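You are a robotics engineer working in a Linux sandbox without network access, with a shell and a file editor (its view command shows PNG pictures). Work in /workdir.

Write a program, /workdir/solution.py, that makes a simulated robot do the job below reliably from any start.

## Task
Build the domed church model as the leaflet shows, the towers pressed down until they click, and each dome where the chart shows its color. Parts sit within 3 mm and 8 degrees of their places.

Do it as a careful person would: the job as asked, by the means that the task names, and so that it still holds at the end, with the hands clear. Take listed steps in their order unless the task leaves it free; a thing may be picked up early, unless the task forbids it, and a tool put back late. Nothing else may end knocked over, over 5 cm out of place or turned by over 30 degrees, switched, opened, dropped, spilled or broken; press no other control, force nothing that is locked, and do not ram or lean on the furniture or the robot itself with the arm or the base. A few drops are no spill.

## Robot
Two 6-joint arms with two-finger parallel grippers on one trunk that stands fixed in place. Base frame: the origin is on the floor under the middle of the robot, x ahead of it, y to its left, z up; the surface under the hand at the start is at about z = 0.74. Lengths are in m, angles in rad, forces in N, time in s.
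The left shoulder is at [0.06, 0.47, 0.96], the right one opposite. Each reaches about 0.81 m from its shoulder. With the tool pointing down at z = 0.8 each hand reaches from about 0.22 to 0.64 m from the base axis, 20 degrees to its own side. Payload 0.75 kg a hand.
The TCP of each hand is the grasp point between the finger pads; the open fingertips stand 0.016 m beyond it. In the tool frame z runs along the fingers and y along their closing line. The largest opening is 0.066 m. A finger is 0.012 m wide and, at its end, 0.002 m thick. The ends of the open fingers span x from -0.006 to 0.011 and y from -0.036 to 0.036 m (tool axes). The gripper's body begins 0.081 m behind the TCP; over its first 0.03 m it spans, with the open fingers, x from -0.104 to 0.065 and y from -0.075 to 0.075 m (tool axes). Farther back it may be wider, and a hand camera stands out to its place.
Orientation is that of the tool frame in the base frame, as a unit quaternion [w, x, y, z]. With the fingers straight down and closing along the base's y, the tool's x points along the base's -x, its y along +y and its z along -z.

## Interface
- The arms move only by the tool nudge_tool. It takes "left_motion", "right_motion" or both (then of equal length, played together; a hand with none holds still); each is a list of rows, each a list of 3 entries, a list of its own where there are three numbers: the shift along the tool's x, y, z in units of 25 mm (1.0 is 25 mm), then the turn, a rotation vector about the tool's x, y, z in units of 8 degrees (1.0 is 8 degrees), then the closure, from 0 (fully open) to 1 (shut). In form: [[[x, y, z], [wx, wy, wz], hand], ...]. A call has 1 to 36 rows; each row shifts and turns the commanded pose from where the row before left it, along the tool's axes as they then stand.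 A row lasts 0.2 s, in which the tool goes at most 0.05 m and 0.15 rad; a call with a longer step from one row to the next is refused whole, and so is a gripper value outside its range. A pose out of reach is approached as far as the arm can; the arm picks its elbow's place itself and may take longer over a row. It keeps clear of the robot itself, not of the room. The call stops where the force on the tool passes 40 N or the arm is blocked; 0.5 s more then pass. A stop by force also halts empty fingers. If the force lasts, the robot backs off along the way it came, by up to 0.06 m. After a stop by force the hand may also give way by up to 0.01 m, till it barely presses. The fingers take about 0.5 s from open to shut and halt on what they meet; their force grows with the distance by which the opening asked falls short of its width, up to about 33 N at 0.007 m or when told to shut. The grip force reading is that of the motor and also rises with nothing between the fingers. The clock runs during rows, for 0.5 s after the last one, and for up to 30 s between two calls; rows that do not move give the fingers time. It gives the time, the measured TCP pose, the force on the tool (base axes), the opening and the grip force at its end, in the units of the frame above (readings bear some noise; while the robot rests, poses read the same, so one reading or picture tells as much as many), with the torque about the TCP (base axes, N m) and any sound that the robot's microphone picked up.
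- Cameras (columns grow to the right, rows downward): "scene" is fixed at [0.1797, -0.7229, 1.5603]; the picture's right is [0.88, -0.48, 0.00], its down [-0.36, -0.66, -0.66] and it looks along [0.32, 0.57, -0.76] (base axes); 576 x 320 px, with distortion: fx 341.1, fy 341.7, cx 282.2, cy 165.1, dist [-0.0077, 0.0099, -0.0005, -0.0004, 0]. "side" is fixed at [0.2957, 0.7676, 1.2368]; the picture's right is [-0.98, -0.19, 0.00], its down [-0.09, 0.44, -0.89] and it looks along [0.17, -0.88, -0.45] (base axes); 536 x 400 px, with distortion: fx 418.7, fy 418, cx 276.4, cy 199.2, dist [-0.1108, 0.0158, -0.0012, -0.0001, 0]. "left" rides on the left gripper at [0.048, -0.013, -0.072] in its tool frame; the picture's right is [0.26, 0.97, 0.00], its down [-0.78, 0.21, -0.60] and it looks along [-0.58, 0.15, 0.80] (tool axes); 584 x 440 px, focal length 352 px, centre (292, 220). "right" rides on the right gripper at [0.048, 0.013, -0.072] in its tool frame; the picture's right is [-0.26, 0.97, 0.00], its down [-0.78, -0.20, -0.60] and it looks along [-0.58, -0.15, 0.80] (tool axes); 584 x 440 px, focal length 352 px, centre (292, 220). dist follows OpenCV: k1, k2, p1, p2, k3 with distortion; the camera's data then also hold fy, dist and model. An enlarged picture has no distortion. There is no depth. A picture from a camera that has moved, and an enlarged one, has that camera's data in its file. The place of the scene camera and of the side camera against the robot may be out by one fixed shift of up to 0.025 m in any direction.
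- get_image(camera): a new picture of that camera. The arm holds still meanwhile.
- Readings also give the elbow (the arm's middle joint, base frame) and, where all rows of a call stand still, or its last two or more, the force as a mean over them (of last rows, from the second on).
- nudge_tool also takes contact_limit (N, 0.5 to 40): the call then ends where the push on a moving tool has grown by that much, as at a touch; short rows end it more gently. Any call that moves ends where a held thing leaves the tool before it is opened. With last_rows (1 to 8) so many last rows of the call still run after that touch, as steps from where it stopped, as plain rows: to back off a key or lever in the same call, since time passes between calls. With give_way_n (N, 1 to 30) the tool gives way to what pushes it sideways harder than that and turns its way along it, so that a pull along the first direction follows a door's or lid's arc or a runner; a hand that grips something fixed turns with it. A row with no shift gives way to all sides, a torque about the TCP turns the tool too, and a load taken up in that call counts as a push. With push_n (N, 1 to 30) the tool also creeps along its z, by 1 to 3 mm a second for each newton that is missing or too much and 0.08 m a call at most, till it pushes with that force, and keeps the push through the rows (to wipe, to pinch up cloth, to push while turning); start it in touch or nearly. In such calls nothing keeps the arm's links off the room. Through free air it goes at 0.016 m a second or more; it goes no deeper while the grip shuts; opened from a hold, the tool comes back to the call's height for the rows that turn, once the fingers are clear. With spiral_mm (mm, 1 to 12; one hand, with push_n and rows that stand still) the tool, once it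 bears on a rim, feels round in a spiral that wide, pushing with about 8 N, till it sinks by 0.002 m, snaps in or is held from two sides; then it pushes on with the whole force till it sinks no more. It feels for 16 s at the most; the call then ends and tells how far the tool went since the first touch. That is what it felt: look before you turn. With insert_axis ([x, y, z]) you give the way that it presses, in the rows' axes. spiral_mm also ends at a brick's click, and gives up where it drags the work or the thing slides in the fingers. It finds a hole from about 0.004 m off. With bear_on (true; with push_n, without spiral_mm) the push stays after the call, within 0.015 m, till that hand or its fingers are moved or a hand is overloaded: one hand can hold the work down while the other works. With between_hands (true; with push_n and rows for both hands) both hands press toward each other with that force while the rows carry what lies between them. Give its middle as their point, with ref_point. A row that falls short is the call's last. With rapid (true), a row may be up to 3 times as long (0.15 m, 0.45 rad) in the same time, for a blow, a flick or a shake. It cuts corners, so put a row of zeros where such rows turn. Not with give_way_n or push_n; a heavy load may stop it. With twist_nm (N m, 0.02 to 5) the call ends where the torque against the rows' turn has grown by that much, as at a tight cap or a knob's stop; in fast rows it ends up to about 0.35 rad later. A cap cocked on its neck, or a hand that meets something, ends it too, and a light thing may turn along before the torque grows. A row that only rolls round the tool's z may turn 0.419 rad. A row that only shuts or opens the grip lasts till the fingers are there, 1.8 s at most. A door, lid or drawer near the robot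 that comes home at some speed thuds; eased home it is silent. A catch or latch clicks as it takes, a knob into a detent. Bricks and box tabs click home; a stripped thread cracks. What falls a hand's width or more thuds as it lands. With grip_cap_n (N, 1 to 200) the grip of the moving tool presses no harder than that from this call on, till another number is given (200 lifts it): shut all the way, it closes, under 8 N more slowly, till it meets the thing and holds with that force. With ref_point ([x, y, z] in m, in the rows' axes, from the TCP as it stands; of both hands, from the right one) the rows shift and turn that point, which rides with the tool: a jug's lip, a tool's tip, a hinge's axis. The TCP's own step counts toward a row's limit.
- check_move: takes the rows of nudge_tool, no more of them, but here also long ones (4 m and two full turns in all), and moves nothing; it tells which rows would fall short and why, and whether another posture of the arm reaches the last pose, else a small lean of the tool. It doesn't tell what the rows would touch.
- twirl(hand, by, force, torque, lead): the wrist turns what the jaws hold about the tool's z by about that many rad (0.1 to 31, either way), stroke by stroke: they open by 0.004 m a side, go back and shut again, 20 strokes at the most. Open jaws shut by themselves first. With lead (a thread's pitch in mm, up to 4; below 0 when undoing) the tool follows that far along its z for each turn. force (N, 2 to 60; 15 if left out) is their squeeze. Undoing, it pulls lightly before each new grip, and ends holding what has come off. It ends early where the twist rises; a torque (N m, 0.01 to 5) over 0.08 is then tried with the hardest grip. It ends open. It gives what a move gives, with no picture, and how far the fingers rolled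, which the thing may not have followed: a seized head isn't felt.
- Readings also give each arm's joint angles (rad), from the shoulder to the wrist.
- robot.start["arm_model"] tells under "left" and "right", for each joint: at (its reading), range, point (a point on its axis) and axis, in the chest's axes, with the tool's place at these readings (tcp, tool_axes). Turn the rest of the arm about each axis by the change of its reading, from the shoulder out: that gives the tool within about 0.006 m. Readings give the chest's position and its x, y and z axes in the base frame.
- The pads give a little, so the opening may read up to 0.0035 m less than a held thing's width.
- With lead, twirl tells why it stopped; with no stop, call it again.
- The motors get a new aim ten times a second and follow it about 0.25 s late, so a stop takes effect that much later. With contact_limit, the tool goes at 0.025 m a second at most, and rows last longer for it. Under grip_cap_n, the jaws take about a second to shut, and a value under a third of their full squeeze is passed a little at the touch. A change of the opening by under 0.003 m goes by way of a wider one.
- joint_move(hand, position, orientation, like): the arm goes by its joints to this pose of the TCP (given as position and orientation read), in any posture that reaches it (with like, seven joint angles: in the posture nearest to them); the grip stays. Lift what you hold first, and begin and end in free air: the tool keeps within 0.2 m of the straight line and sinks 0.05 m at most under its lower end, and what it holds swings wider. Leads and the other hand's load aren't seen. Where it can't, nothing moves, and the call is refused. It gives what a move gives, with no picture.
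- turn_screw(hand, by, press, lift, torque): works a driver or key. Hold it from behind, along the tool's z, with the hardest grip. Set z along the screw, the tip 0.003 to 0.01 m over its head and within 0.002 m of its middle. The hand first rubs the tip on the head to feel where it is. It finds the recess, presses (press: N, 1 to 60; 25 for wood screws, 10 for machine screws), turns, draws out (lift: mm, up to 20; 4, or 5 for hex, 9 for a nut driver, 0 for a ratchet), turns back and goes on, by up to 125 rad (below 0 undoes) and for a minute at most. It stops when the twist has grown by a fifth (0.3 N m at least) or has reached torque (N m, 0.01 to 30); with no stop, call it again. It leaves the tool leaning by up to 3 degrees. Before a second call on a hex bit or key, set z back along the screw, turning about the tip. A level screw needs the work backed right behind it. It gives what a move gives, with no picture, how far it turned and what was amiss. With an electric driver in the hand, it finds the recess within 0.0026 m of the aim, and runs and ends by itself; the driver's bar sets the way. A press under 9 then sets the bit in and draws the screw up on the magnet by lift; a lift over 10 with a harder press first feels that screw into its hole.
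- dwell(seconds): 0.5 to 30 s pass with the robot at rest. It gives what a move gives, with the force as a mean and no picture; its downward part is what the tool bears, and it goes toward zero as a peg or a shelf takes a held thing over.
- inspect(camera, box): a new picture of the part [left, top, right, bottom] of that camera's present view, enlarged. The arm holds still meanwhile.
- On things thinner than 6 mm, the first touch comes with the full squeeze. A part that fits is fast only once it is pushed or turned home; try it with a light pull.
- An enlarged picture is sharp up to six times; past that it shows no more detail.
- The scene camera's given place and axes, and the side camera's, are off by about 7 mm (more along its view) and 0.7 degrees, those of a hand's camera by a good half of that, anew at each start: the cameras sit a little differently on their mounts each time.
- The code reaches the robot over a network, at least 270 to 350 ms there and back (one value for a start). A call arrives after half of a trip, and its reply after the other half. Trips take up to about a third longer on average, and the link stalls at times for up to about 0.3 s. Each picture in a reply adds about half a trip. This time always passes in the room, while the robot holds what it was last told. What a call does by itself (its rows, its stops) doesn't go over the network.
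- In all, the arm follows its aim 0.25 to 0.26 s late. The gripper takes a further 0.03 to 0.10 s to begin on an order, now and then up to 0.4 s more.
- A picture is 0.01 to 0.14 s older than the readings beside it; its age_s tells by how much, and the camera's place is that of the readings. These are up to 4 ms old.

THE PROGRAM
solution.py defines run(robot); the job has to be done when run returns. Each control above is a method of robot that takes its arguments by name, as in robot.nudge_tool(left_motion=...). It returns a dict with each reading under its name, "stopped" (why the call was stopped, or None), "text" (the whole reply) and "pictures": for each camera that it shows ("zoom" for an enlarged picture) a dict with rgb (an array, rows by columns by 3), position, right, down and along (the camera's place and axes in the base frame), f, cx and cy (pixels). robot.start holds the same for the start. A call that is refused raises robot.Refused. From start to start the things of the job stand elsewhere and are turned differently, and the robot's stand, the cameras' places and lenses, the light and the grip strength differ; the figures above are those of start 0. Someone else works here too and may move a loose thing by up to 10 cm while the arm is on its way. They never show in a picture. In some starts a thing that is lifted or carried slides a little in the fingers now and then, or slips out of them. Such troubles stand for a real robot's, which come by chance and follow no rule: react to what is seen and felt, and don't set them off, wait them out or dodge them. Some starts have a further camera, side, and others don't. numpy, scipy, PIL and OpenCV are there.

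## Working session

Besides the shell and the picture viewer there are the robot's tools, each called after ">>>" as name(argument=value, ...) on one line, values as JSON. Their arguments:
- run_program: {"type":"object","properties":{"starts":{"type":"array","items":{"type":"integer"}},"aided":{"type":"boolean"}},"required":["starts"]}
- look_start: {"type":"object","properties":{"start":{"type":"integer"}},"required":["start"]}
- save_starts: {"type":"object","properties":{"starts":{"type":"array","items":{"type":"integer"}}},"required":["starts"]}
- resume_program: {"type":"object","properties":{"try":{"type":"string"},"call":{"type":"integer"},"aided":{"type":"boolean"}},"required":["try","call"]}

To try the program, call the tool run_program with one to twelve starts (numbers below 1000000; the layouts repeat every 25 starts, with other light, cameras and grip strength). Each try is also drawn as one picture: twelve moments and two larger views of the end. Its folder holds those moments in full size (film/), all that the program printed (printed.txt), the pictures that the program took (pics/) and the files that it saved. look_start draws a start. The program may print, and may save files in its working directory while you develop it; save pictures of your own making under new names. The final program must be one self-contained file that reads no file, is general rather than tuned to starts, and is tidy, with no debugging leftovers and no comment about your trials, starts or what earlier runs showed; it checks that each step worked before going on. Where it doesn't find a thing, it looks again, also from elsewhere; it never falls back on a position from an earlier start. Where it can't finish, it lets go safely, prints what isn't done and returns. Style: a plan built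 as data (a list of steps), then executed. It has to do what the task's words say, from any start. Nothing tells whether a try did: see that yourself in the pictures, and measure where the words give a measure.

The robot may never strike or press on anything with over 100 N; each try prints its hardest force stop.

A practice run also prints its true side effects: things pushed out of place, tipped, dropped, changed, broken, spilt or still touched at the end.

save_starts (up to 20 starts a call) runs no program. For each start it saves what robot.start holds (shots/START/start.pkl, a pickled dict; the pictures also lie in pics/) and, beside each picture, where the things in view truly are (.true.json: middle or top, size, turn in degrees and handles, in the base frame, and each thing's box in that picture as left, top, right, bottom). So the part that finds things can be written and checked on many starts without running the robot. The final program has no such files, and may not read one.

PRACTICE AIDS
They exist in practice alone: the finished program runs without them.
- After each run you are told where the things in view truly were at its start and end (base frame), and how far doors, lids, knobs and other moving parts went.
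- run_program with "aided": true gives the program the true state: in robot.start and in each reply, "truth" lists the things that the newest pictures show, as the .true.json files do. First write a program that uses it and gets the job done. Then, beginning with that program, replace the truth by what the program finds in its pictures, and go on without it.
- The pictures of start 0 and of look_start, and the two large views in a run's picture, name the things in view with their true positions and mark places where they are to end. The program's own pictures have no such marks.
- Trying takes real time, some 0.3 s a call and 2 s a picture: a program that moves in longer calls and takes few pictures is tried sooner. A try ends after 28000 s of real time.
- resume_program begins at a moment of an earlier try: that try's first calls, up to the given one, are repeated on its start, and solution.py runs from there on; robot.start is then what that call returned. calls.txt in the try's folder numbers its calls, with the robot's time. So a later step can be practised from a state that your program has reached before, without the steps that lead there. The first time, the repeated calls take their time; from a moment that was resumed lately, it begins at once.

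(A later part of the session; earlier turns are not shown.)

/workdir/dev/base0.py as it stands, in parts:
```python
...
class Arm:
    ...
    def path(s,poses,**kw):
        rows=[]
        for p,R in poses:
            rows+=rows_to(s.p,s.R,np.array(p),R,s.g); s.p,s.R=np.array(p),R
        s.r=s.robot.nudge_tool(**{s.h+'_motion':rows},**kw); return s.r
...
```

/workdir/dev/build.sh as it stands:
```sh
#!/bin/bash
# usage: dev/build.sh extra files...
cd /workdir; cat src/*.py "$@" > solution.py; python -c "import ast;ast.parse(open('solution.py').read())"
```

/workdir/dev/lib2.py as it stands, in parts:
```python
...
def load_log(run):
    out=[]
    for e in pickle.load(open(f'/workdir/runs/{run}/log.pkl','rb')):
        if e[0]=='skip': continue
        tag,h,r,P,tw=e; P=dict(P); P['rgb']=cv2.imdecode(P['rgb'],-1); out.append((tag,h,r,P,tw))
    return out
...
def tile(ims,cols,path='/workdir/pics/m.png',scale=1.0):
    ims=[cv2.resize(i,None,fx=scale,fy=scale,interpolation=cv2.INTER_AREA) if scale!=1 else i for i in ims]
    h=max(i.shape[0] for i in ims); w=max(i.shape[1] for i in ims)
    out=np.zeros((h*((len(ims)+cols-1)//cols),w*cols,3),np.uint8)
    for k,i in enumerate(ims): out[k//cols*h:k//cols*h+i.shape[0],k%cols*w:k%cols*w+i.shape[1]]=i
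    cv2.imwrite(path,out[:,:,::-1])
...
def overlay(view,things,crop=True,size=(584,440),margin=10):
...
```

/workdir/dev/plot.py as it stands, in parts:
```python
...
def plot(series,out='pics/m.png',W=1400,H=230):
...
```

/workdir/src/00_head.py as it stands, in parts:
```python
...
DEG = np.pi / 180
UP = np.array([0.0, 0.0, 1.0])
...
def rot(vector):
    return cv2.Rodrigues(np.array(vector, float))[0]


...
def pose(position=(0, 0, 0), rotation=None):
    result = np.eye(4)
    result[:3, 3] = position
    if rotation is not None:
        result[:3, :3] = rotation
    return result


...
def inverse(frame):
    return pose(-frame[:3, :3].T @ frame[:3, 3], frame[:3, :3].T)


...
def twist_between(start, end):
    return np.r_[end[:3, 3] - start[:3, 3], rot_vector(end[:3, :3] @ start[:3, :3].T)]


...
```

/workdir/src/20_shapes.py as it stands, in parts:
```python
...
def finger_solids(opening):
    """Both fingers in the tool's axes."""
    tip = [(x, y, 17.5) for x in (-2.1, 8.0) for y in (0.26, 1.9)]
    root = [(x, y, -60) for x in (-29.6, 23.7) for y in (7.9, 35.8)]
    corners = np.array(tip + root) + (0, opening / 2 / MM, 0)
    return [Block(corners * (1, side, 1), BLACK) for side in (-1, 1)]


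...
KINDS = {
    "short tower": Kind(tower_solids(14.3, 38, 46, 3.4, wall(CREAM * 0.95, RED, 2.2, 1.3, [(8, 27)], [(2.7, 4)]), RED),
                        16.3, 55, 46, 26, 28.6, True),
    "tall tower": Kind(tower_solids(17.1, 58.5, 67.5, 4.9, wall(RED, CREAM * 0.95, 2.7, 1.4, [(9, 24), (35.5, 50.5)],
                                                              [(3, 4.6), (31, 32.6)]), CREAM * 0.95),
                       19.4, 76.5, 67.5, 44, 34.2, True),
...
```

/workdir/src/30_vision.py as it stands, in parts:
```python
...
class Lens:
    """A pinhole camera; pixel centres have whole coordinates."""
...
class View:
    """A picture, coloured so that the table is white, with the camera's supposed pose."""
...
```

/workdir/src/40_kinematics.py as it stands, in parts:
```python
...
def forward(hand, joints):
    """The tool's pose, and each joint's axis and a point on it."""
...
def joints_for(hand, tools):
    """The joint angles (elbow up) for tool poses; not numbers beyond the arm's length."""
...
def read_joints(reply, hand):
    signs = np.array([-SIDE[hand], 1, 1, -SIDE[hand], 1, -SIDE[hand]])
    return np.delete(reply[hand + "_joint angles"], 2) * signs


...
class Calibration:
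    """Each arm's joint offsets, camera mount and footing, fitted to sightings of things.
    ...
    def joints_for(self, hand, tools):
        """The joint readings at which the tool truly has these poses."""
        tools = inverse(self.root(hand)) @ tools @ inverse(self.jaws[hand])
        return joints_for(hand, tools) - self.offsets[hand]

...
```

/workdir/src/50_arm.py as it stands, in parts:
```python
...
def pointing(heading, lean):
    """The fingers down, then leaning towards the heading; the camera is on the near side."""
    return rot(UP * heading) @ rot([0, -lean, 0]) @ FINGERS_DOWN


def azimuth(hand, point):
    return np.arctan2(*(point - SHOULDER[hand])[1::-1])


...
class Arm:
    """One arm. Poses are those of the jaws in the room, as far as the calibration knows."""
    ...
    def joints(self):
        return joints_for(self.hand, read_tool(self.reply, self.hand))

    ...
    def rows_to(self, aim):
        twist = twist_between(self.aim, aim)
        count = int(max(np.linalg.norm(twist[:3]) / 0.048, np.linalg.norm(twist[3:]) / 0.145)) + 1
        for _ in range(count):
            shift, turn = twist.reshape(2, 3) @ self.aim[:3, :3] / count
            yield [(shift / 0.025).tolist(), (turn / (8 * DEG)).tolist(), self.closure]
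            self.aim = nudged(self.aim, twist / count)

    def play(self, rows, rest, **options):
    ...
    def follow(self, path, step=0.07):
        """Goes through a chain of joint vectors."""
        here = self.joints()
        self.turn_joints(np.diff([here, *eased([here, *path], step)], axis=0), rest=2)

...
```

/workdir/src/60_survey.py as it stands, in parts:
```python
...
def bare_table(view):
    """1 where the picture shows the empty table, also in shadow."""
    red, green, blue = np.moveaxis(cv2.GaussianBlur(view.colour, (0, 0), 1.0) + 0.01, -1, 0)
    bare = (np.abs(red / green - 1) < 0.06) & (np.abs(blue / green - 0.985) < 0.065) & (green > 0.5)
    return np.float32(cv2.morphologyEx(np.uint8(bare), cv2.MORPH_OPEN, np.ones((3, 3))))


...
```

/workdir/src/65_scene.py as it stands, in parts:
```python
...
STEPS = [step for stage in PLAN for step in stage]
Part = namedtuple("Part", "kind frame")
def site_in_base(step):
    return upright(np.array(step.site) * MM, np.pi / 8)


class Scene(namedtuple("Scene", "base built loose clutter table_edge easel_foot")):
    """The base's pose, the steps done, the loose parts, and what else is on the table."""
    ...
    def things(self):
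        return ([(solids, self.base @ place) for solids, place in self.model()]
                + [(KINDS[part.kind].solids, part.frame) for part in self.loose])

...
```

```bash
cd /workdir; cat runs/020_start1/trace.txt; sed -n 1,34p runs/020_start3/trace.txt; echo ...; tail -n 62 runs/020_start3/trace.txt
```

```text
  92 STOCK base [ 513. -129.] -91 20 parts 6 clutter; jaws (0.4 0.3 -0.5|0.0 0.0 -0.1) (0.9 -0.1 -2.6|-0.0 -0.0 0.1)
  92 PICK short tower [391.  54.] right lean 20 cost 1.4
 116     go (-0.9 0.8 0.1|-0.1 0.6 -0.5) 
 116 TROUBLE the short tower is not where it was #16 last scores [0.0, 0.0, 0.0]
Not done: the short tower is not where it was
  90 STOCK base [ 516. -241.] 84 20 parts 6 clutter; jaws (-0.1 0.2 -1.1|0.0 0.0 -0.0) (0.8 -0.1 -2.1|-0.0 0.0 0.1)
  90 PICK short tower [556.  66.] left lean 20 cost 0.8
 115     go (-0.0 0.4 -3.4|-0.2 0.9 0.1) 
 127     go (-1.0 1.5 -4.5|0.4 0.3 0.0) 
 127   #16 part (-0.8 -0.2 0.8|-0.1 -0.5 -0.9) s0.47
 130     slide (0.3 -0.7 3.1|-0.2 -0.3 -0.2) F[ 2 -1  2] 
 133     slide (-0.4 0.6 1.2|0.0 -0.0 0.1) F[-1  0  1] 
 133   #17 part (-0.2 -0.3 -0.4|-0.2 -0.0 -0.2) s0.32
 135     creep -8 (0.2 0.6 -3.0|0.4 -0.1 0.1) F[0 0 0] 
 137     creep -1 (-1.0 0.6 -0.7|0.3 0.4 0.1) F[-3  3  1] 
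 142 SET DOWN [307.  40.]
 155     go (0.1 3.9 -3.1|0.3 0.3 -0.1) 
 155   #18 load (0.6 0.1 1.6|-0.5 -1.7 -0.3) s0.30 w27.3
 160     slide (0.7 -2.1 -0.4|-0.3 0.0 0.1) F[-1  2  1] 
 162     creep -7 (-0.0 0.7 -0.1|0.1 -0.1 -0.0) F[ 0 -1  0] 
 164     creep -8 (0.7 -0.4 4.7|-0.1 -0.4 0.1) F[-2  4 10] 
 165     relax (0.0 -0.2 0.1|0.0 0.0 -0.0) F[0 2 4] 
 168     open (0.1 -0.1 0.1|-0.0 0.0 -0.0) F[0 0 0] 
 171   #19 part (-0.6 1.1 0.9|-0.0 -0.2 -0.5) s0.45
 171 PICK short tower [542. 143.] left lean -0 cost 0.3
 184     go (0.2 0.6 -1.9|-0.1 0.3 0.4) 
 184   #20 part (-0.3 -0.0 0.7|-0.0 -0.7 -0.4) s0.52
 187     slide (0.7 1.0 -0.6|0.3 0.1 -0.3) F[-1  0  1] 
 190     slide (-2.6 -1.1 -1.8|0.1 0.7 0.4) F[-4  2  0] 
 190   #21 part (-0.1 0.1 0.1|-0.1 -0.2 0.0) s0.35
 192     creep -4 (1.0 0.3 -3.6|-0.0 -0.2 -0.3) F[ 3 -2  0] 
 194     creep -0 (-1.6 2.0 -3.0|0.4 0.3 0.0) F[ 2 -2  0] 
 199 SET DOWN [307. 120.]
 209     go (-1.5 1.4 -1.9|0.6 -0.1 0.0) 
 209   #22 load (-1.0 -0.1 -0.4|-0.1 -0.8 0.1) s0.23 w27.6
 213     slide (0.8 -0.5 0.7|-0.4 -0.2 -0.6) F[ 0 -1  0] 
 215     creep -8 (-0.7 0.9 -0.5|0.1 0.4 -0.1) F[0 0 1] 
 217     creep -7 (0.2 0.4 4.0|-0.0 -0.0 0.2) F[-1  1  7] 
 219     relax (-0.1 -0.5 -0.0|0.1 -0.3 0.4) F[0 0 6] 
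...
 678     go (-1.8 0.2 -4.3|-0.2 0.3 0.0) 
 678   #53 part (-0.6 -0.0 0.5|-0.0 -0.2 -0.4) s0.53
 682     slide (0.1 0.4 2.1|0.0 0.1 -0.2) F[0 0 1] 
 685     slide (-0.6 -1.6 0.2|-0.2 0.1 0.2) F[0 0 1] 
 685   #54 part (-0.5 -0.1 0.4|-0.1 0.1 0.1) s0.41
 688     creep -6 (-0.4 0.5 -0.6|0.2 -0.1 -0.2) F[0 0 1] 
 690     creep -3 (-1.0 -0.6 0.0|-0.1 0.2 0.0) F[-1  0  1] 
 696 MOUNT tall tower [ 501. -292.  774.]
 704     go (-0.3 0.9 -2.4|-0.1 -0.0 0.3) 
 704   #55 load (0.6 0.1 -0.2|-0.0 0.2 0.3) s0.42 w33.2
 704   #55 site (0.3 0.2 0.2|-0.1 0.2 0.0) s0.53
 707     slide (-0.9 -1.5 1.0|0.1 -0.1 0.1) F[-1  0  1] 
 710     creep -10 (0.8 -0.5 0.4|0.2 -0.3 -0.4) F[-1  0  0] 
 710   #56 load (-0.0 0.0 -0.0|-0.0 -0.0 0.0) s0.38 w33.2
 710   #56 site (-0.1 0.1 0.2|0.3 -0.1 0.0) s0.46
 712     creep -3 (-0.1 1.2 -0.6|-0.1 -0.1 0.4) F[-2  0  0] 
 713     creep -1 (-1.8 -0.7 -1.2|-0.2 0.5 -0.3) F[-3 -1  0] 
 715     creep -6 (0.3 -0.0 3.2|0.0 -0.1 -0.1) F[-2  0  7] 
 717     relax (-0.2 -0.1 -0.3|-0.0 -0.0 -0.0) F[ 0 -1  0] 
 720     slide (1.8 -0.5 3.2|0.1 -0.3 0.2) F[ 1  0 -3] 
 722     creep -10 (-0.7 -0.4 -2.9|-0.0 0.4 -0.1) F[ 1 -1  0] 
 722   #57 load (0.1 -0.0 -0.0|0.0 0.1 0.1) s0.37 w33.2
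 722   #57 site (-0.4 -0.2 0.0|0.0 -0.0 -0.0) s0.46
 724     creep -0 (-0.1 0.9 -0.2|-0.1 0.1 -0.1) F[ 1  0 -1] 
 726     creep -2 (0.7 -0.2 1.3|-0.1 -0.0 0.0) F[ 0  0 -1] 
 728     creep -9 (1.1 -0.1 4.1|-0.1 -0.4 0.0) F[-2 -1  4] 
 729     relax (-0.6 -0.0 -0.9|0.1 0.2 0.2) F[-2 -1  2] 
 732     slide (1.5 -0.1 2.1|0.2 -0.4 -0.4) F[ 1  0 -2] 
 734     creep -9 (-2.5 -0.2 -0.3|-0.1 0.1 0.1) F[-2 -1  0] 
 734   #58 load (0.0 -0.0 0.1|-0.0 0.0 0.1) s0.39 w33.2
 734   #58 site (0.2 0.1 0.0|0.0 -0.0 0.0) s0.46
 736     creep -3 (-0.5 -0.9 -0.6|-0.1 0.2 0.1) F[-3 -1  0] 
 738     creep -1 (0.2 0.0 -0.7|0.1 0.1 0.1) F[-2 -2  0] 
 740     creep -7 (1.5 0.4 4.8|0.1 -0.3 -0.0) F[-4 -2  7] 
 742     relax (0.2 0.4 -1.0|-0.1 -0.2 -0.0) F[-2 -1  1] 
 744     slide (1.6 1.3 5.1|0.1 -0.3 0.0) F[ 0  0 -2] 
 747     creep -12 (1.1 -0.5 -1.9|0.2 -0.0 -0.1) F[ 0  0 -1] 
 747   #59 load (1.5 -0.1 -0.2|0.1 1.8 -0.0) s0.39 w33.2
 747   #59 site (0.2 -0.1 -0.2|0.0 -0.0 0.0) s0.45
 749     creep -1 (0.3 -1.3 -2.6|-0.7 1.3 -0.1) F[ 2  2 -1] 
 750     creep 1 (-1.0 1.3 1.9|-0.5 1.3 0.1) F[ 2  0 -3] 
 753     creep -9 (1.5 1.1 4.5|-0.0 0.4 -0.0) F[-2 -2  8] 
 754     relax (0.2 -0.2 0.6|0.0 -0.2 -0.0) F[ 2  1 -1] 
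 757     slide (-1.4 -0.5 -1.4|0.0 0.2 0.1) F[ 3  0 -2] 
 759     creep -6 (1.1 -0.4 2.1|0.1 -0.6 0.1) F[0 0 1] 
 759   #60 load (0.0 0.0 -0.0|-0.0 0.0 -0.0) s0.37 w33.2
 759   #60 site (-0.0 -0.1 0.1|-0.1 -0.1 0.0) s0.47
 761     creep -5 (1.4 -0.2 -0.0|0.2 -0.5 0.1) F[1 0 1] 
 763     creep -2 (-0.5 -1.6 -1.4|-0.2 0.1 -0.4) F[0 0 0] 
 765     creep -6 (0.6 0.0 3.9|-0.2 -0.2 -0.0) F[-2 -2  7] 
 766     relax (-0.4 0.1 -0.3|-0.0 0.1 0.0) F[-3 -2  1] 
 769     slide (-0.1 2.1 1.8|0.2 0.1 0.1) F[ 1  1 -3] 
 771     creep -9 (-0.0 -0.2 -1.3|-0.1 -0.1 0.4) F[0 0 0] 
 771   #61 load (-0.0 0.0 0.0|-0.1 0.0 -0.0) s0.36 w33.2
 771   #61 site (-0.1 0.3 0.1|0.1 -0.1 0.0) s0.46
 773     creep -2 (0.3 -0.7 -0.3|-0.0 -0.1 -0.4) F[0 1 0] 
 775     creep -2 (-1.1 -1.0 -1.0|-0.3 0.5 0.0) F[-2 -1  0] 
 777     creep -7 (1.0 0.6 3.6|0.2 0.1 -0.1) F[-4 -2  6] 
 778     relax (-0.1 -0.1 -0.1|-0.1 0.1 0.0) F[-3 -1  0] 
 781     slide (2.0 0.9 2.1|0.3 -0.3 0.3) F[ 0  1 -3] 
 781 TROUBLE the tall tower does not go onto its peg #61 last scores [0.47, 0.36, 0.46]
Not done: the tall tower does not go onto its peg
```

```bash
cd /workdir; awk '/MOUNT/{p=1} /PICK/{p=0; print} p' runs/020_start3/trace.txt | grep -v 'load\|go (' | awk '/creep/{buf[n++]=$0; next} {if(n>=3){for(i=(n>=4?n-3:n-2);i<n;i++) print buf[i]}; n=0; if($0!~/site|slide/) print}' | cut -c1-90 | head -90
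```

```text
  90 PICK short tower [556.  66.] left lean 20 cost 0.8
 171 PICK short tower [542. 143.] left lean -0 cost 0.3
 224 PICK short tower [308. 120.] right lean 20 cost 1.1
 266 MOUNT short tower [ 586. -160.  774.]
 289     creep -5 (1.2 -0.4 1.0|0.6 -0.8 0.0) F[1 0 1] 
 291     creep -9 (-0.9 0.3 -1.5|0.2 -0.6 -0.1) F[1 0 1] 
 293     creep -5 (-0.6 0.3 2.4|0.3 -0.4 0.3) F[0 0 1] 
 295     press 4 (-0.1 -0.6 -1.0|0.0 0.4 0.1) F[4 2 2] snap
 296     relax (-0.4 0.1 -0.4|-0.0 0.1 0.0) F[ 0 -1  2] 
 298     open (-1.2 -0.2 -1.6|-0.2 0.3 -0.1) F[-2 -2  0] 
 301 PICK short tower [307.  40.] right lean -0 cost 0.3
 329 MOUNT short tower [ 445. -146.  774.]
 346     creep -2 (1.3 0.3 0.1|0.1 -0.2 -0.2) F[1 0 0] 
 348     creep -8 (1.7 2.1 5.5|0.4 -0.4 0.1) F[-1 -2 12] 
 350     relax (-1.7 -0.7 -0.3|-0.4 0.4 0.2) F[-2 -2  0] 
 358     creep -2 (0.1 0.5 -0.4|-0.2 0.2 0.2) F[0 1 0] 
 360     creep -7 (0.3 -0.2 1.7|-0.3 0.4 0.1) F[1 0 1] 
 362     creep -8 (0.4 0.1 1.5|-0.1 0.1 -0.1) F[-2 -1  7] snap
 364     relax (-0.0 0.0 -0.0|-0.0 0.0 -0.1) F[-1 -2  7] 
 366     open (-0.3 -0.2 -0.5|0.0 0.2 -0.0) F[-1  0  1] 
 368 PICK short tower [ 331. -300.] right lean -0 cost 0.2
 396 MOUNT short tower [ 570. -299.  774.]
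 417     creep -2 (-0.5 -0.8 -0.9|-0.1 0.1 -0.2) F[-3 -1  0] 
 419     creep -7 (0.5 -0.0 0.0|-0.0 0.2 0.3) F[-1 -1  1] 
 421     creep -7 (0.8 0.1 1.8|0.0 0.1 -0.2) F[-2 -1  3] 
 423     press 4 (-0.7 -0.1 -0.9|0.2 -0.3 -0.0) F[-2 -1 12] snap
 425     relax (-0.1 0.1 0.0|0.0 0.0 -0.0) F[-4 -2  6] 
 427     open (-0.0 0.1 -0.1|0.0 0.0 -0.0) F[-2 -1  1] 
 429 PICK short tower [ 383. -562.] right lean -0 cost 0.3
 458 MOUNT short tower [ 431. -285.  774.]
 475     creep -1 (0.7 -0.1 1.0|-0.2 -0.4 -0.2) F[1 0 2] 
 477     creep -9 (0.1 0.0 0.1|-0.3 -0.0 0.2) F[0 0 1] 
 479     creep -7 (0.3 0.0 1.4|0.2 0.2 0.3) F[0 0 4] snap
 481     relax (0.0 -0.0 -0.1|0.1 0.1 0.1) F[1 0 6] 
 482     open (-0.4 0.2 -0.2|-0.0 0.1 0.2) F[0 0 0] 
 485 PICK tall tower [390.  34.] right lean 10 cost 0.6
 514 MOUNT tall tower [ 577. -230.  774.]
 532     creep -1 (-0.9 -0.2 -0.2|0.2 -0.3 0.1) F[-2 -1 -2] 
 534     creep -7 (-0.5 -0.0 -0.4|0.2 -0.1 0.1) F[0 0 0] 
 536     creep -6 (-0.0 -0.0 1.8|0.2 -0.1 0.1) F[-2 -1  2] 
 538     press 4 (0.1 -0.3 -0.8|-0.1 -0.0 -0.0) F[-2  0  5] snap
 540     relax (0.3 0.0 -0.0|-0.0 0.1 0.0) F[-4 -2  3] 
 541     open (-0.2 1.0 -0.3|0.1 0.0 0.0) F[-2  0  1] 
 544 PICK tall tower [425. -51.] right lean -0 cost 0.1
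 572 MOUNT tall tower [ 438. -216.  774.]
 594     creep -2 (-0.7 0.2 1.0|0.0 0.2 -0.0) F[ 1 -1 -1] 
 596     creep -9 (-0.0 -0.2 -0.5|-0.0 0.3 -0.0) F[0 0 1] 
 598     creep -6 (0.5 0.2 1.6|0.0 0.2 -0.0) F[-2 -1  3] 
 600     press 4 (-0.4 -0.1 -1.0|0.2 -0.3 0.1) F[ 0  0 13] snap
 602     relax (-0.1 -0.0 0.1|0.0 0.0 0.0) F[0 0 5] 
 604     open (0.2 -0.5 -0.2|-0.3 -0.0 0.1) F[ 0 -1  0] 
 606 PICK tall tower [ 659. -628.] right lean 10 cost 0.6
 636 MOUNT tall tower [ 515. -153.  774.]
 655     creep -4 (0.4 0.7 0.1|0.2 -0.6 0.2) F[0 0 0] 
 657     creep -8 (-0.2 0.4 1.3|0.2 -0.2 0.0) F[0 0 0] 
 659     creep -8 (-0.3 0.1 1.3|0.3 -0.3 0.1) F[0 0 2] 
 661     press 4 (0.0 0.0 -1.1|-0.0 0.1 0.1) F[1 1 6] snap
 663     relax (0.0 0.1 0.0|-0.0 -0.0 0.2) F[1 1 4] 
 665     open (-0.5 0.3 -0.4|0.1 0.1 0.1) F[1 1 1] 
 667 PICK tall tower [ 363. -420.] right lean -0 cost 0.1
 696 MOUNT tall tower [ 501. -292.  774.]
 713     creep -1 (-1.8 -0.7 -1.2|-0.2 0.5 -0.3) F[-3 -1  0] 
 715     creep -6 (0.3 -0.0 3.2|0.0 -0.1 -0.1) F[-2  0  7] 
 717     relax (-0.2 -0.1 -0.3|-0.0 -0.0 -0.0) F[ 0 -1  0] 
 726     creep -2 (0.7 -0.2 1.3|-0.1 -0.0 0.0) F[ 0  0 -1] 
 728     creep -9 (1.1 -0.1 4.1|-0.1 -0.4 0.0) F[-2 -1  4] 
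 729     relax (-0.6 -0.0 -0.9|0.1 0.2 0.2) F[-2 -1  2] 
 738     creep -1 (0.2 0.0 -0.7|0.1 0.1 0.1) F[-2 -2  0] 
 740     creep -7 (1.5 0.4 4.8|0.1 -0.3 -0.0) F[-4 -2  7] 
 742     relax (0.2 0.4 -1.0|-0.1 -0.2 -0.0) F[-2 -1  1] 
 750     creep 1 (-1.0 1.3 1.9|-0.5 1.3 0.1) F[ 2  0 -3] 
 753     creep -9 (1.5 1.1 4.5|-0.0 0.4 -0.0) F[-2 -2  8] 
 754     relax (0.2 -0.2 0.6|0.0 -0.2 -0.0) F[ 2  1 -1] 
 763     creep -2 (-0.5 -1.6 -1.4|-0.2 0.1 -0.4) F[0 0 0] 
 765     creep -6 (0.6 0.0 3.9|-0.2 -0.2 -0.0) F[-2 -2  7] 
 766     relax (-0.4 0.1 -0.3|-0.0 0.1 0.0) F[-3 -2  1] 
 775     creep -2 (-1.1 -1.0 -1.0|-0.3 0.5 0.0) F[-2 -1  0] 
 777     creep -7 (1.0 0.6 3.6|0.2 0.1 -0.1) F[-4 -2  6] 
 778     relax (-0.1 -0.1 -0.1|-0.1 0.1 0.0) F[-3 -1  0] 
 781 TROUBLE the tall tower does not go onto its peg #61 last scores [0.47, 0.36, 0.46]
Not done: the tall tower does not go onto its peg
```

```bash
cd /workdir; cat >> dev/lib2.py <<'E'
def load_run(run):
    L,cd=pickle.load(open(f'/workdir/runs/{run}/log.pkl','rb'))[:2]; c=Calibration.__new__(Calibration); c.__dict__=cd; return L,c
def view_from(e):
    rgb=cv2.imdecode(e['jpg'],-1); f,cx,cy=e['lens']
    v=View((rgb/e['white']).astype(np.float32),Lens(f,cx-.5,cy-.5,rgb.shape[1],rgb.shape[0]),e['frame'],[(finger_solids(e['opening']),inverse(e['mount']))])
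    v.hand,v.joints,v.bare=e['hand'],e['joints'],bare_table(v); return v
def scene_from(e):
    s=e['scene']; return s and Scene(s[0],tuple(STEPS[i] for i in s[1]),tuple(Part(*p) for p in s[2]),*s[3:])
def things_of(e):
    "things in the camera's axes as measured in this picture"
    sc=scene_from(e); C=inverse(e['frame']); first=[]; load=e['load']
    for c in e['calls']:
        if c[0]=='load': load=(c[1][0],c[2])
        if c[0]=='site': sc=sc._replace(base=c[-1]@inverse(site_in_base(STEPS[c[1]])))
        if c[0]=='part': first.append((KINDS[c[1][0]].solids,C@c[2]))
    if load: first.insert(0,(KINDS[load[0]].solids,inverse(e['mount'])@load[1]))
    return first+[(s,C@f) for s,f in sc.things()]
E
cat > dev/see.py <<'E'
exec(open('/workdir/dev/lib2.py').read())
run=sys.argv[1]; L,c=load_run(run); ims=[]; mode=sys.argv[2]
for n in sys.argv[3:]:
    e=L[int(n)]; v=view_from(e); a,o,b=overlay(v,things_of(e),crop='c' in mode,margin=45)
    ims+=[im[::-1,::-1] for k,im in zip('aob',(a,o,b)) if k in mode]
tile(ims,min(len(ims),3 if len(ims)%3==0 or len(ims)>4 else 2),scale=1.0 if len(ims)<=6 else 0.8)
E
python dev/see.py 020_start3 aob 55 61; head -c 600 runs/020_start3/calls.txt; ls runs/020_start3
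```

```text
1 5.5 s nudge_tool
2 7.1 s nudge_tool
3 9.8 s nudge_tool
4 10.1 s get_image
5 15.7 s nudge_tool
6 16.0 s get_image
7 20.4 s nudge_tool
8 20.7 s get_image
9 24.7 s nudge_tool
10 25.0 s get_image
11 30.2 s nudge_tool
12 30.6 s get_image
13 35.4 s nudge_tool
14 35.7 s get_image
15 41.1 s nudge_tool
16 41.4 s get_image
17 47.6 s nudge_tool
18 48.0 s get_image
19 49.6 s nudge_tool
20 51.2 s nudge_tool
21 52.6 s nudge_tool
22 52.9 s get_image
23 58.9 s nudge_tool
24 59.2 s get_image
25 64.7 s nudge_tool
26 65.0 s get_image
27 69.8 s nudge_tool
28 70.1 s get_image
29 75.5 s nudge_tool
30 75.8 s get_icalls.txt
film
film.png
log.pkl
pics
printed.txt
solution.py
trace.txt
```

View /workdir/pics/m.png

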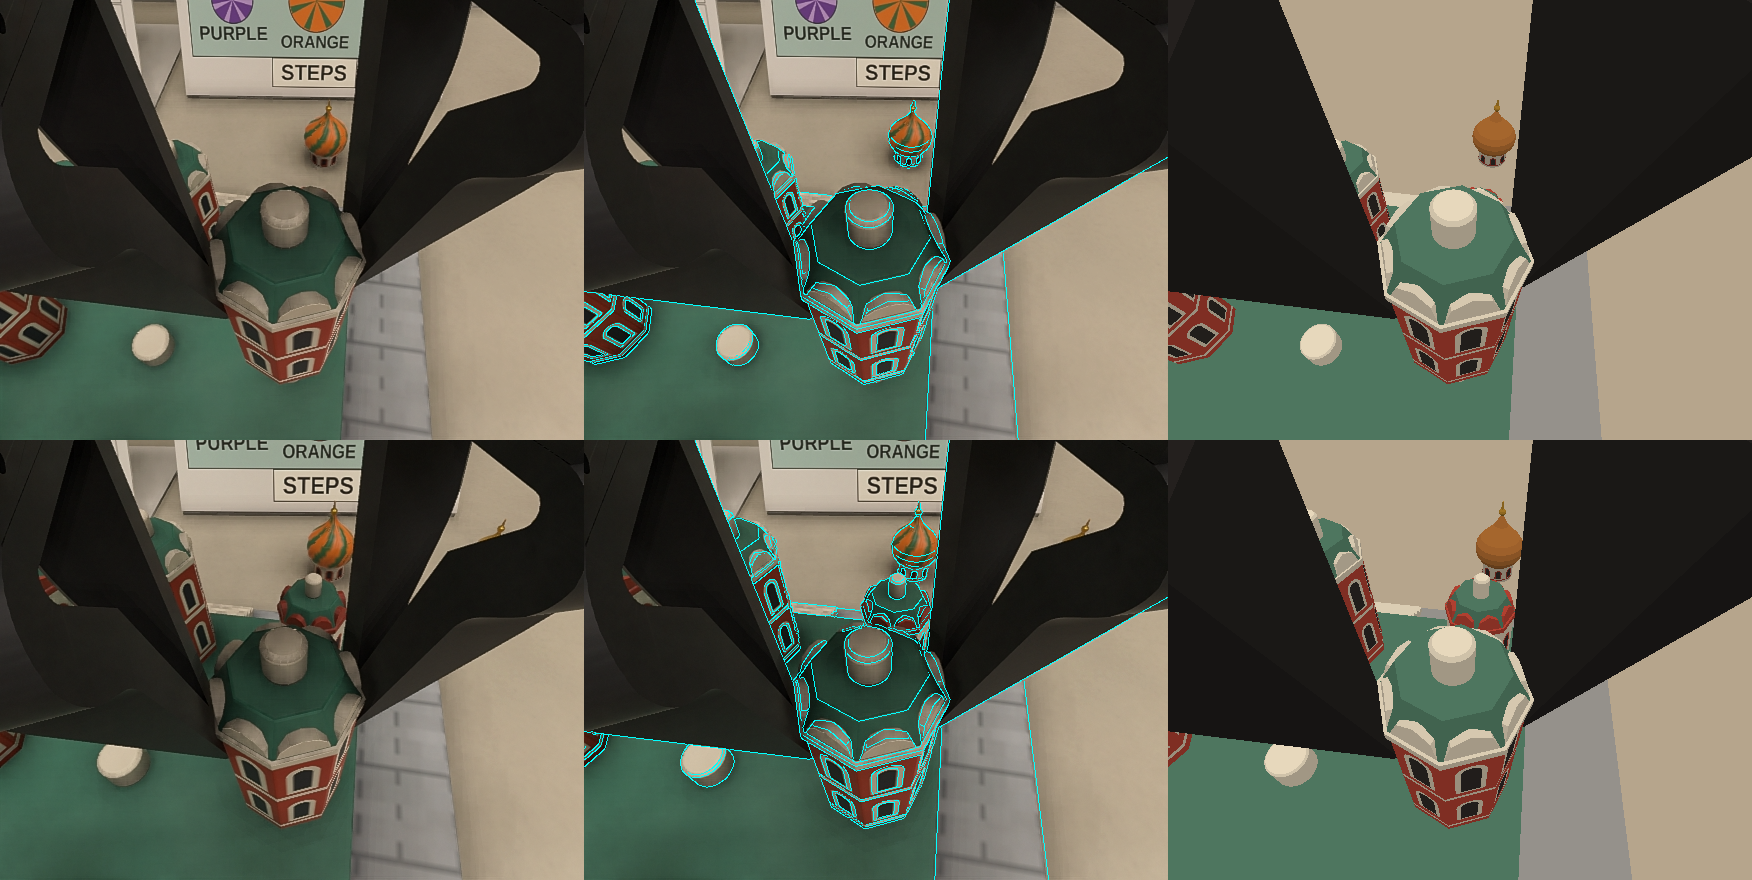

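```bash
cd /workdir; cat > dev/x8.py <<'E'


import pickle
def run(robot):
    c=Calibration(robot.start); a=Arm(robot,'right',c); out=[]; rng=np.random.default_rng(1)
    for p,lean in(([0.50,-0.25,0.93],0),([0.60,-0.08,0.92],30)):
        a.follow([a.joints_for(pose(p,pointing(azimuth('right',np.array(p)),lean*DEG)))])
        q0=joints_for('right',a.aim); q=q0.copy(); d=np.ones(6); span=np.array([12,32,24,18,18,14])*1e-3; log=[]
        for i in range(70):
            d=np.where(np.abs(q-q0)>span*rng.uniform(0.5,1.2,6),-np.sign(q-q0),d)
            st=d*rng.uniform(0,1,6)**1.5*span*0.45*(rng.uniform(size=6)>0.15); n=rng.integers(1,5); rows=[]
            for k in range(n): q=q+st/n; rows+=a.rows_to(forward('right',q)[0])
            a.play(rows,1); r1=a.joints()
            if i%7==0: a.play([],6)
            log.append((q.copy(),r1,a.joints(),read_joints(a.reply,'right'),n))
        out.append(log)
    pickle.dump(out,open('log.pkl','wb'))
E
dev/build.sh dev/x8.py; cat dev/plot.py
```

```text
import cv2, numpy as np
def plot(series,out='pics/m.png',W=1400,H=230):
    ims=[]
    cols=[(0,0,220),(0,150,0),(220,0,0),(0,160,200),(200,0,200),(150,150,0),(0,0,0)]
    for title,ys in series:
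        im=np.full((H,W,3),255,np.uint8); ys=[np.array(y,float) for y in ys]
        lo=min(np.nanmin(y) for y in ys); hi=max(np.nanmax(y) for y in ys)+1e-9
        Y=lambda v:int(H-10-(v-lo)/(hi-lo)*(H-30))
        st=10**np.floor(np.log10((hi-lo)/2)); st*= 1 if (hi-lo)/st<10 else 2
        for v in np.arange(np.ceil(lo/st)*st,hi,st):
            cv2.line(im,(0,Y(v)),(W,Y(v)),(225,225,225) if abs(v)>1e-9 else (150,150,150),1); cv2.putText(im,f'{v:.3g}',(0,Y(v)),0,0.4,(0,0,0))
        for y,c in zip(ys,cols):
            pts=np.array([(int(40+i*(W-50)/max(1,len(y)-1)),Y(v)) for i,v in enumerate(y) if np.isfinite(v)])
            cv2.polylines(im,[pts],False,c,1,cv2.LINE_AA)
            for p in pts: cv2.circle(im,tuple(map(int,p)),2,c,-1)
        cv2.putText(im,title,(50,12),0,0.5,(0,0,0)); ims.append(im)
    cv2.imwrite(out,np.vstack(ims))
```

>>> run_program(starts=[1,3], aided=true)

```text
start 1: the program ran to its end; ended at 261 s after 162 calls; force stops 0; side effects: none; picture: runs/021_start1/film.png
truly, at the start (base frame, m): church model base middle [0.515, -0.129, 0.763], turned -91.0 degrees; small dome middle [0.339, -0.395, 0.766], turned 101.0 degrees; small dome middle [0.511, 0.185, 0.766], turned -140.0 degrees; small dome middle [0.487, -0.318, 0.766], turned 173.0 degrees; small dome middle [0.36, 0.218, 0.766], turned 87.0 degrees; large dome middle [0.623, 0.166, 0.77], turned -137.0 degrees; large dome middle [0.545, -0.414, 0.77], turned 92.0 degrees; large dome middle [0.345, -0.016, 0.77], turned -3.0 degrees; large dome middle [0.594, -0.337, 0.77], turned 126.0 degrees; tent spire middle [0.675, -0.276, 0.773], turned 15.0 degrees; top dome middle [0.44, -0.455, 0.763], turned -141.0 degrees; model tree middle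 [0.345, 0.13, 0.762], turned -117.0 degrees; short tower middle [0.607, 0.098, 0.767], turned -53.0 degrees; short tower middle [0.535, -0.471, 0.767], turned 30.0 degrees; short tower middle [0.394, 0.053, 0.767], turned 99.0 degrees; short tower middle [0.339, -0.119, 0.767], turned -78.0 degrees
truly, at the end (base frame, m): church model base middle [0.515, -0.129, 0.763], turned -91.0 degrees; small dome middle [0.339, -0.395, 0.766], turned 101.0 degrees; small dome middle [0.511, 0.185, 0.766], turned -140.0 degrees; small dome middle [0.487, -0.318, 0.766], turned 173.0 degrees; small dome middle [0.36, 0.218, 0.766], turned 87.0 degrees; large dome middle [0.623, 0.166, 0.77], turned -137.0 degrees; large dome middle [0.545, -0.414, 0.77], turned 92.0 degrees; large dome middle [0.345, -0.016, 0.77], turned -3.0 degrees; large dome middle [0.594, -0.337, 0.77], turned 126.0 degrees; tent spire middle [0.675, -0.276, 0.773], turned 15.0 degrees; top dome middle [0.44, -0.455, 0.763], turned -141.0 degrees; model tree middle [0.345, 0.13, 0.762], turned -117.0 degrees; short tower middle [0.607, 0.098, 0.767], turned -53.0 degrees; short tower middle [0.535, -0.471, 0.767], turned 30.0 degrees; short tower middle [0.394, 0.053, 0.767], turned 99.0 degrees; short tower middle [0.339, -0.119, 0.767], turned -78.0 degrees

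start 3: the program ran to its end; ended at 263 s after 162 calls; force stops 0; side effects: none; picture: runs/021_start3/film.png
truly, at the start (base frame, m): church model base middle [0.514, -0.242, 0.763], turned 84.0 degrees; small dome middle [0.354, -0.477, 0.766], turned -119.0 degrees; small dome middle [0.632, -0.044, 0.766], turned 156.0 degrees; small dome middle [0.373, -0.617, 0.766], turned -14.0 degrees; small dome middle [0.483, 0.048, 0.766], turned -179.0 degrees; large dome middle [0.315, -0.139, 0.77], turned -94.0 degrees; large dome middle [0.711, -0.488, 0.77], turned -74.0 degrees; large dome middle [0.312, -0.038, 0.77], turned -92.0 degrees; large dome middle [0.687, -0.315, 0.77], turned -24.0 degrees; tent spire middle [0.475, -0.558, 0.773], turned 159.0 degrees; top dome middle [0.693, -0.436, 0.763], turned 92.0 degrees; model tree middle [0.398, 0.138, 0.762], turned -98.0 degrees; short tower middle [0.557, 0.064, 0.767], turned -112.0 degrees; short tower middle [0.33, -0.301, 0.767], turned -64.0 degrees; short tower middle [0.543, 0.14, 0.767], turned 79.0 degrees; short tower middle [0.381, -0.562, 0.767], turned -25.0 degrees
truly, at the end (base frame, m): church model base middle [0.514, -0.242, 0.763], turned 84.0 degrees; small dome middle [0.354, -0.477, 0.766], turned -119.0 degrees; small dome middle [0.632, -0.044, 0.766], turned 156.0 degrees; small dome middle [0.373, -0.617, 0.766], turned -14.0 degrees; small dome middle [0.483, 0.048, 0.766], turned -179.0 degrees; large dome middle [0.315, -0.139, 0.77], turned -94.0 degrees; large dome middle [0.711, -0.488, 0.77], turned -74.0 degrees; large dome middle [0.312, -0.038, 0.77], turned -92.0 degrees; large dome middle [0.687, -0.315, 0.77], turned -24.0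 degrees; tent spire middle [0.475, -0.558, 0.773], turned 159.0 degrees; top dome middle [0.693, -0.436, 0.763], turned 92.0 degrees; model tree middle [0.398, 0.138, 0.762], turned -98.0 degrees; short tower middle [0.557, 0.064, 0.767], turned -112.0 degrees; short tower middle [0.33, -0.301, 0.767], turned -64.0 degrees; short tower middle [0.543, 0.14, 0.767], turned 79.0 degrees; short tower middle [0.381, -0.562, 0.767], turned -25.0 degrees
```

```bash
cd /workdir; python - <<'E'
import pickle,numpy as np,sys
sys.path.insert(0,'dev'); from plot import plot
np.set_printoptions(precision=2,suppress=True,linewidth=200)
out=pickle.load(open('runs/021_start3/log.pkl','rb')); log=out[0]
A=np.array([l[0] for l in log]); R=np.array([l[1] for l in log]); R2=np.array([l[2] for l in log]); RJ=np.array([l[3] for l in log])
plot([('joint %d: aim red, reading green (mrad)'%j,[(A[:,j]-A[0,j])*1e3,(R[:,j]-A[0,j])*1e3]) for j in range(6)],H=190,W=1300)
print('creep while resting',np.abs(R2-R)[::7].max(0)*1e3,'pose vs joint reading sd',(R2-RJ).std(0)*1e3)
from scipy.optimize import least_squares
for run in('021_start1','021_start3'):
  for log in pickle.load(open(f'runs/{run}/log.pkl','rb')):
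    A=np.array([l[0] for l in log])*1e3; R=np.array([l[1] for l in log])*1e3; s=''
    for j in range(6):
        f=lambda p:np.clip(R[:-1,j],A[1:,j]-p[0]-p[1],A[1:,j]-p[0]+p[1])-R[1:,j]
        t=A[:,j]-R[:,j]; r=least_squares(f,[t.mean(),t.std()]); s+=' | sag %5.1f half %4.1f rms %.2f'%(*r.x,r.fun.std())
    print(s)
E
```

```text
creep while resting [1.69 2.53 1.96 1.95 3.78 2.99] pose vs joint reading sd [0.72 0.88 1.37 0.84 1.37 1.1 ]
 | sag   0.5 half  1.8 rms 0.89 | sag -10.4 half 15.8 rms 2.22 | sag   3.2 half  6.9 rms 3.22 | sag  -6.6 half  3.0 rms 1.96 | sag  -5.2 half  3.9 rms 3.42 | sag   0.9 half  1.8 rms 1.84
 | sag  -0.5 half  2.1 rms 1.15 | sag -19.4 half 16.8 rms 2.18 | sag  11.1 half  3.7 rms 4.62 | sag  -4.4 half  3.7 rms 2.65 | sag -11.5 half  2.0 rms 4.74 | sag   1.4 half  1.8 rms 2.75
 | sag   0.1 half  2.5 rms 1.17 | sag -10.4 half 15.0 rms 1.88 | sag   4.7 half  3.5 rms 3.46 | sag  -2.6 half  3.3 rms 2.04 | sag  -6.7 half  3.9 rms 3.10 | sag  -0.0 half  2.5 rms 2.25
 | sag  -0.6 half  2.6 rms 0.84 | sag -23.9 half 16.9 rms 2.38 | sag  20.4 half  3.0 rms 6.75 | sag   2.6 half  2.9 rms 2.54 | sag -16.8 half  3.6 rms 5.59 | sag  -1.1 half  2.0 rms 2.39
```

View /workdir/pics/m.png

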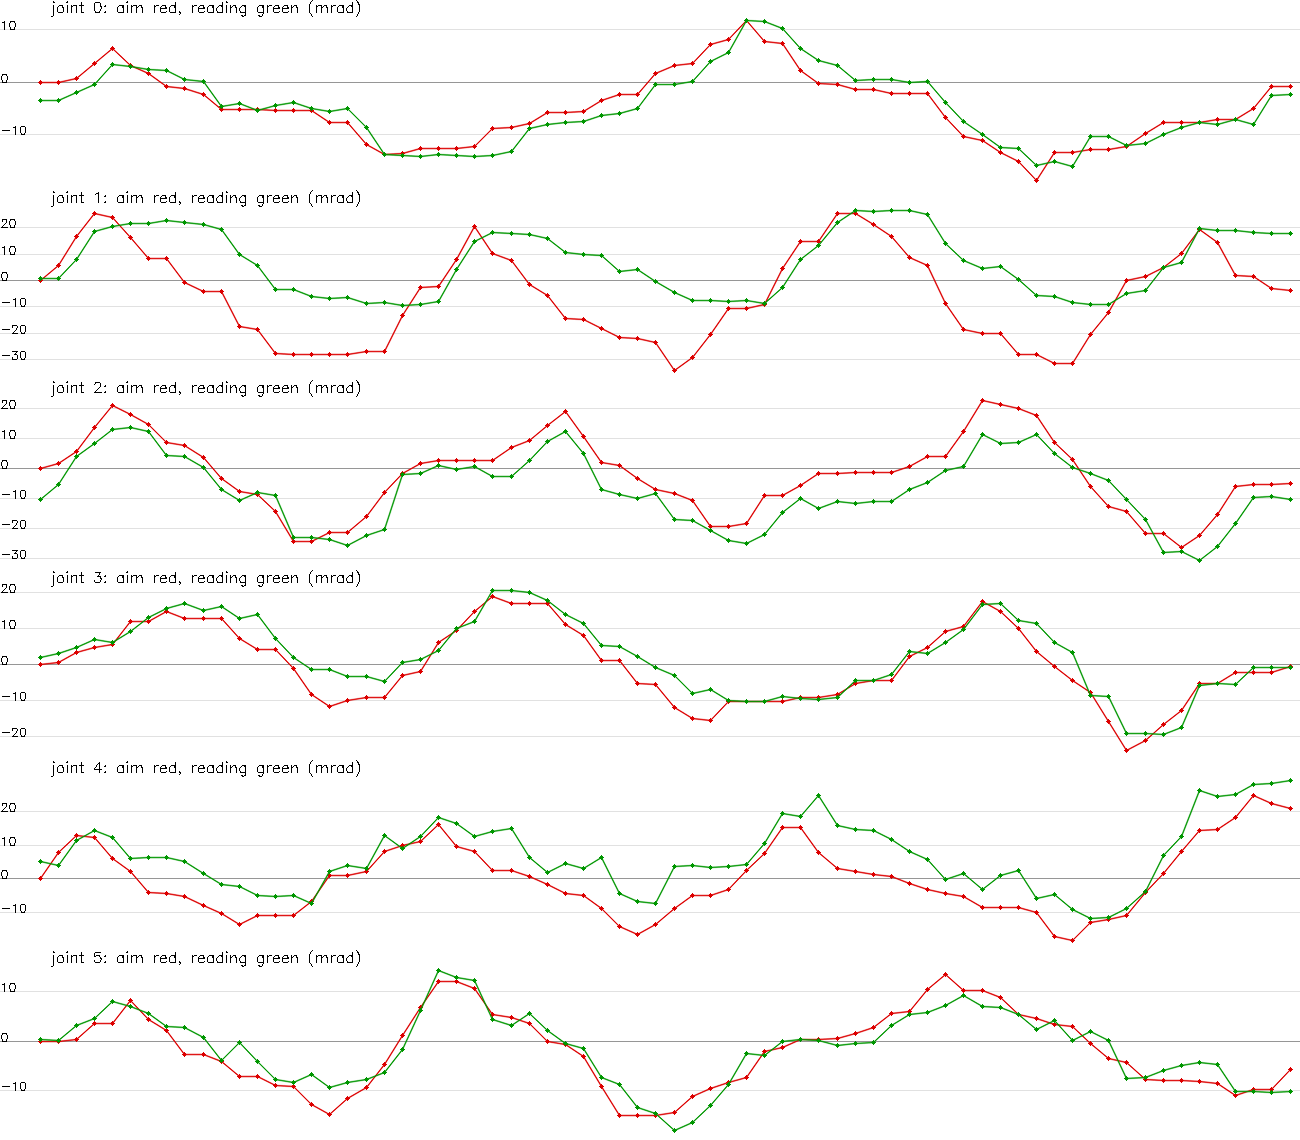

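```bash
cd /workdir; python - <<'E'
exec(open('dev/lib2.py').read())
from scipy.optimize import least_squares
np.set_printoptions(precision=2,suppress=True,linewidth=200)
print({k:v for k,v in load_log('018_start1')[3][2].items() if k.startswith('left')})
for run in('021_start1','021_start3'):
  for log in pickle.load(open(f'runs/{run}/log.pkl','rb')):
    A=np.array([l[0] for l in log])*1e3; R=np.array([l[2] for l in log])*1e3; RJ=np.array([l[3] for l in log])*1e3; N=np.array([l[4] for l in log]); res=[]
    for j in range(6):
        f=lambda p:np.clip(RJ[:-1,j],A[1:,j]-p[0]-p[1],A[1:,j]-p[0]+p[1])-RJ[1:,j]
        t=A[:,j]-RJ[:,j]; r=least_squares(f,[t.mean(),t.std()]); res.append(r.fun)
    res=np.array(res).T; T,ax,pt=forward('right',A[0]/1e3); J=np.c_[np.cross(ax,T[:3,3]-pt),ax].T; J[:3]=rot(-UP*A[0,0]/1e3)@J[:3]; J[3:]=rot(-UP*A[0,0]/1e3)@J[3:]
    print(run,'q',A[0]/1e3,'\n joint rms',res.std(0),'cart rms',(res@J.T).std(0),' corr12 %.2f corr24 %.2f corr14 %.2f corr03 %.2f'%tuple(np.corrcoef(res[:,a],res[:,b])[0,1] for a,b in((1,2),(2,4),(1,4),(0,3))),'lag1',np.array([np.corrcoef(res[1:,j],res[:-1,j])[0,1] for j in range(6)]))
    E=np.array([twist_between(forward('right',a/1e3)[0],forward('right',r/1e3)[0]) for a,r in zip(A,RJ)])*1e3; print(' cart trail mean',E.mean(0),'sd',E.std(0))
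    dA=np.diff(A,axis=0); X=np.c_[dA,np.ones(len(dA))]; co=np.linalg.lstsq(X,res,rcond=None)[0]; print(' after regress on steps',(res-X@co).std(0))
E
```

```text
{'left_position': [0.4188, 0.4014, 1.0531], 'left_orientation': [0.004, 0.501, 0.866, 0.002], 'left_ft_force': [3.5, -0.5, 1.2], 'left_mean force': [3.18, -0.32, 1.2], 'left_ft_torque': [-0.03, 0.05, 0.01], 'left_width': 0.0658, 'left_grip_force': 0.0, 'left_joint angles': [0.188, 0.014, 0.0, 1.576, -0.002, 1.545, -0.862], 'left_elbow': [0.1248, 0.4578, 1.2592], "left joints allow a turn about the tool's z of": [2.094, -3.84]}
021_start1 q [ 0.47  0.52  1.27 -0.    1.35 -0.  ] 
 joint rms [0.93 2.1  3.08 1.82 3.2  1.45] cart rms [0.67 0.48 1.13 1.78 3.82 1.77]  corr12 -0.33 corr24 -0.60 corr14 0.49 corr03 -0.33 lag1 [ 0.08 -0.09  0.21 -0.04  0.02  0.02]
 cart trail mean [-0.89  0.72 -4.26 -0.27 14.43 -0.23] sd [ 1.4   0.96  6.3   6.2  13.82  2.84]
 after regress on steps [0.89 1.97 2.83 1.7  3.05 1.36]
021_start1 q [0.64 0.86 0.77 0.   0.99 0.01] 
 joint rms [1.4  1.95 4.08 2.52 4.02 2.48] cart rms [0.56 0.86 1.58 2.11 3.82 1.91]  corr12 -0.38 corr24 -0.73 corr14 0.50 corr03 -0.39 lag1 [ 0.24  0.14  0.06 -0.07 -0.03  0.16]
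 cart trail mean [-1.14  0.62 -8.41 -8.65 16.65  2.54] sd [ 0.85  1.32  8.2   6.68 11.5   3.38]
 after regress on steps [1.1  1.9  3.9  2.36 3.69 2.22]
021_start3 q [ 0.47  0.52  1.27 -0.    1.35 -0.  ] 
 joint rms [1.13 1.7  3.3  2.1  2.85 2.1 ] cart rms [0.78 0.53 0.97 2.05 3.64 2.23]  corr12 -0.43 corr24 -0.47 corr14 0.51 corr03 -0.43 lag1 [ 0.05 -0.05  0.21 -0.04  0.09  0.15]
 cart trail mean [-0.56  0.09 -4.55 -4.57 14.16 -0.47] sd [ 1.32  1.24  5.94  5.37 12.76  3.93]
 after regress on steps [1.07 1.63 3.05 2.03 2.78 1.95]
021_start3 q [0.64 0.85 0.77 0.01 0.99 0.01] 
 joint rms [1.05 2.48 6.12 2.46 4.88 2.37] cart rms [0.72 0.74 1.96 2.15 4.36 1.87]  corr12 -0.51 corr24 -0.77 corr14 0.54 corr03 -0.19 lag1 [ 0.23  0.11  0.2  -0.19  0.02  0.1 ]
 cart trail mean [  0.03   0.29  -8.2  -13.56  13.2    1.66] sd [ 1.03  1.45  7.75  6.44 11.44  3.08]
 after regress on steps [0.96 2.38 5.5  2.39 4.36 2.18]
```

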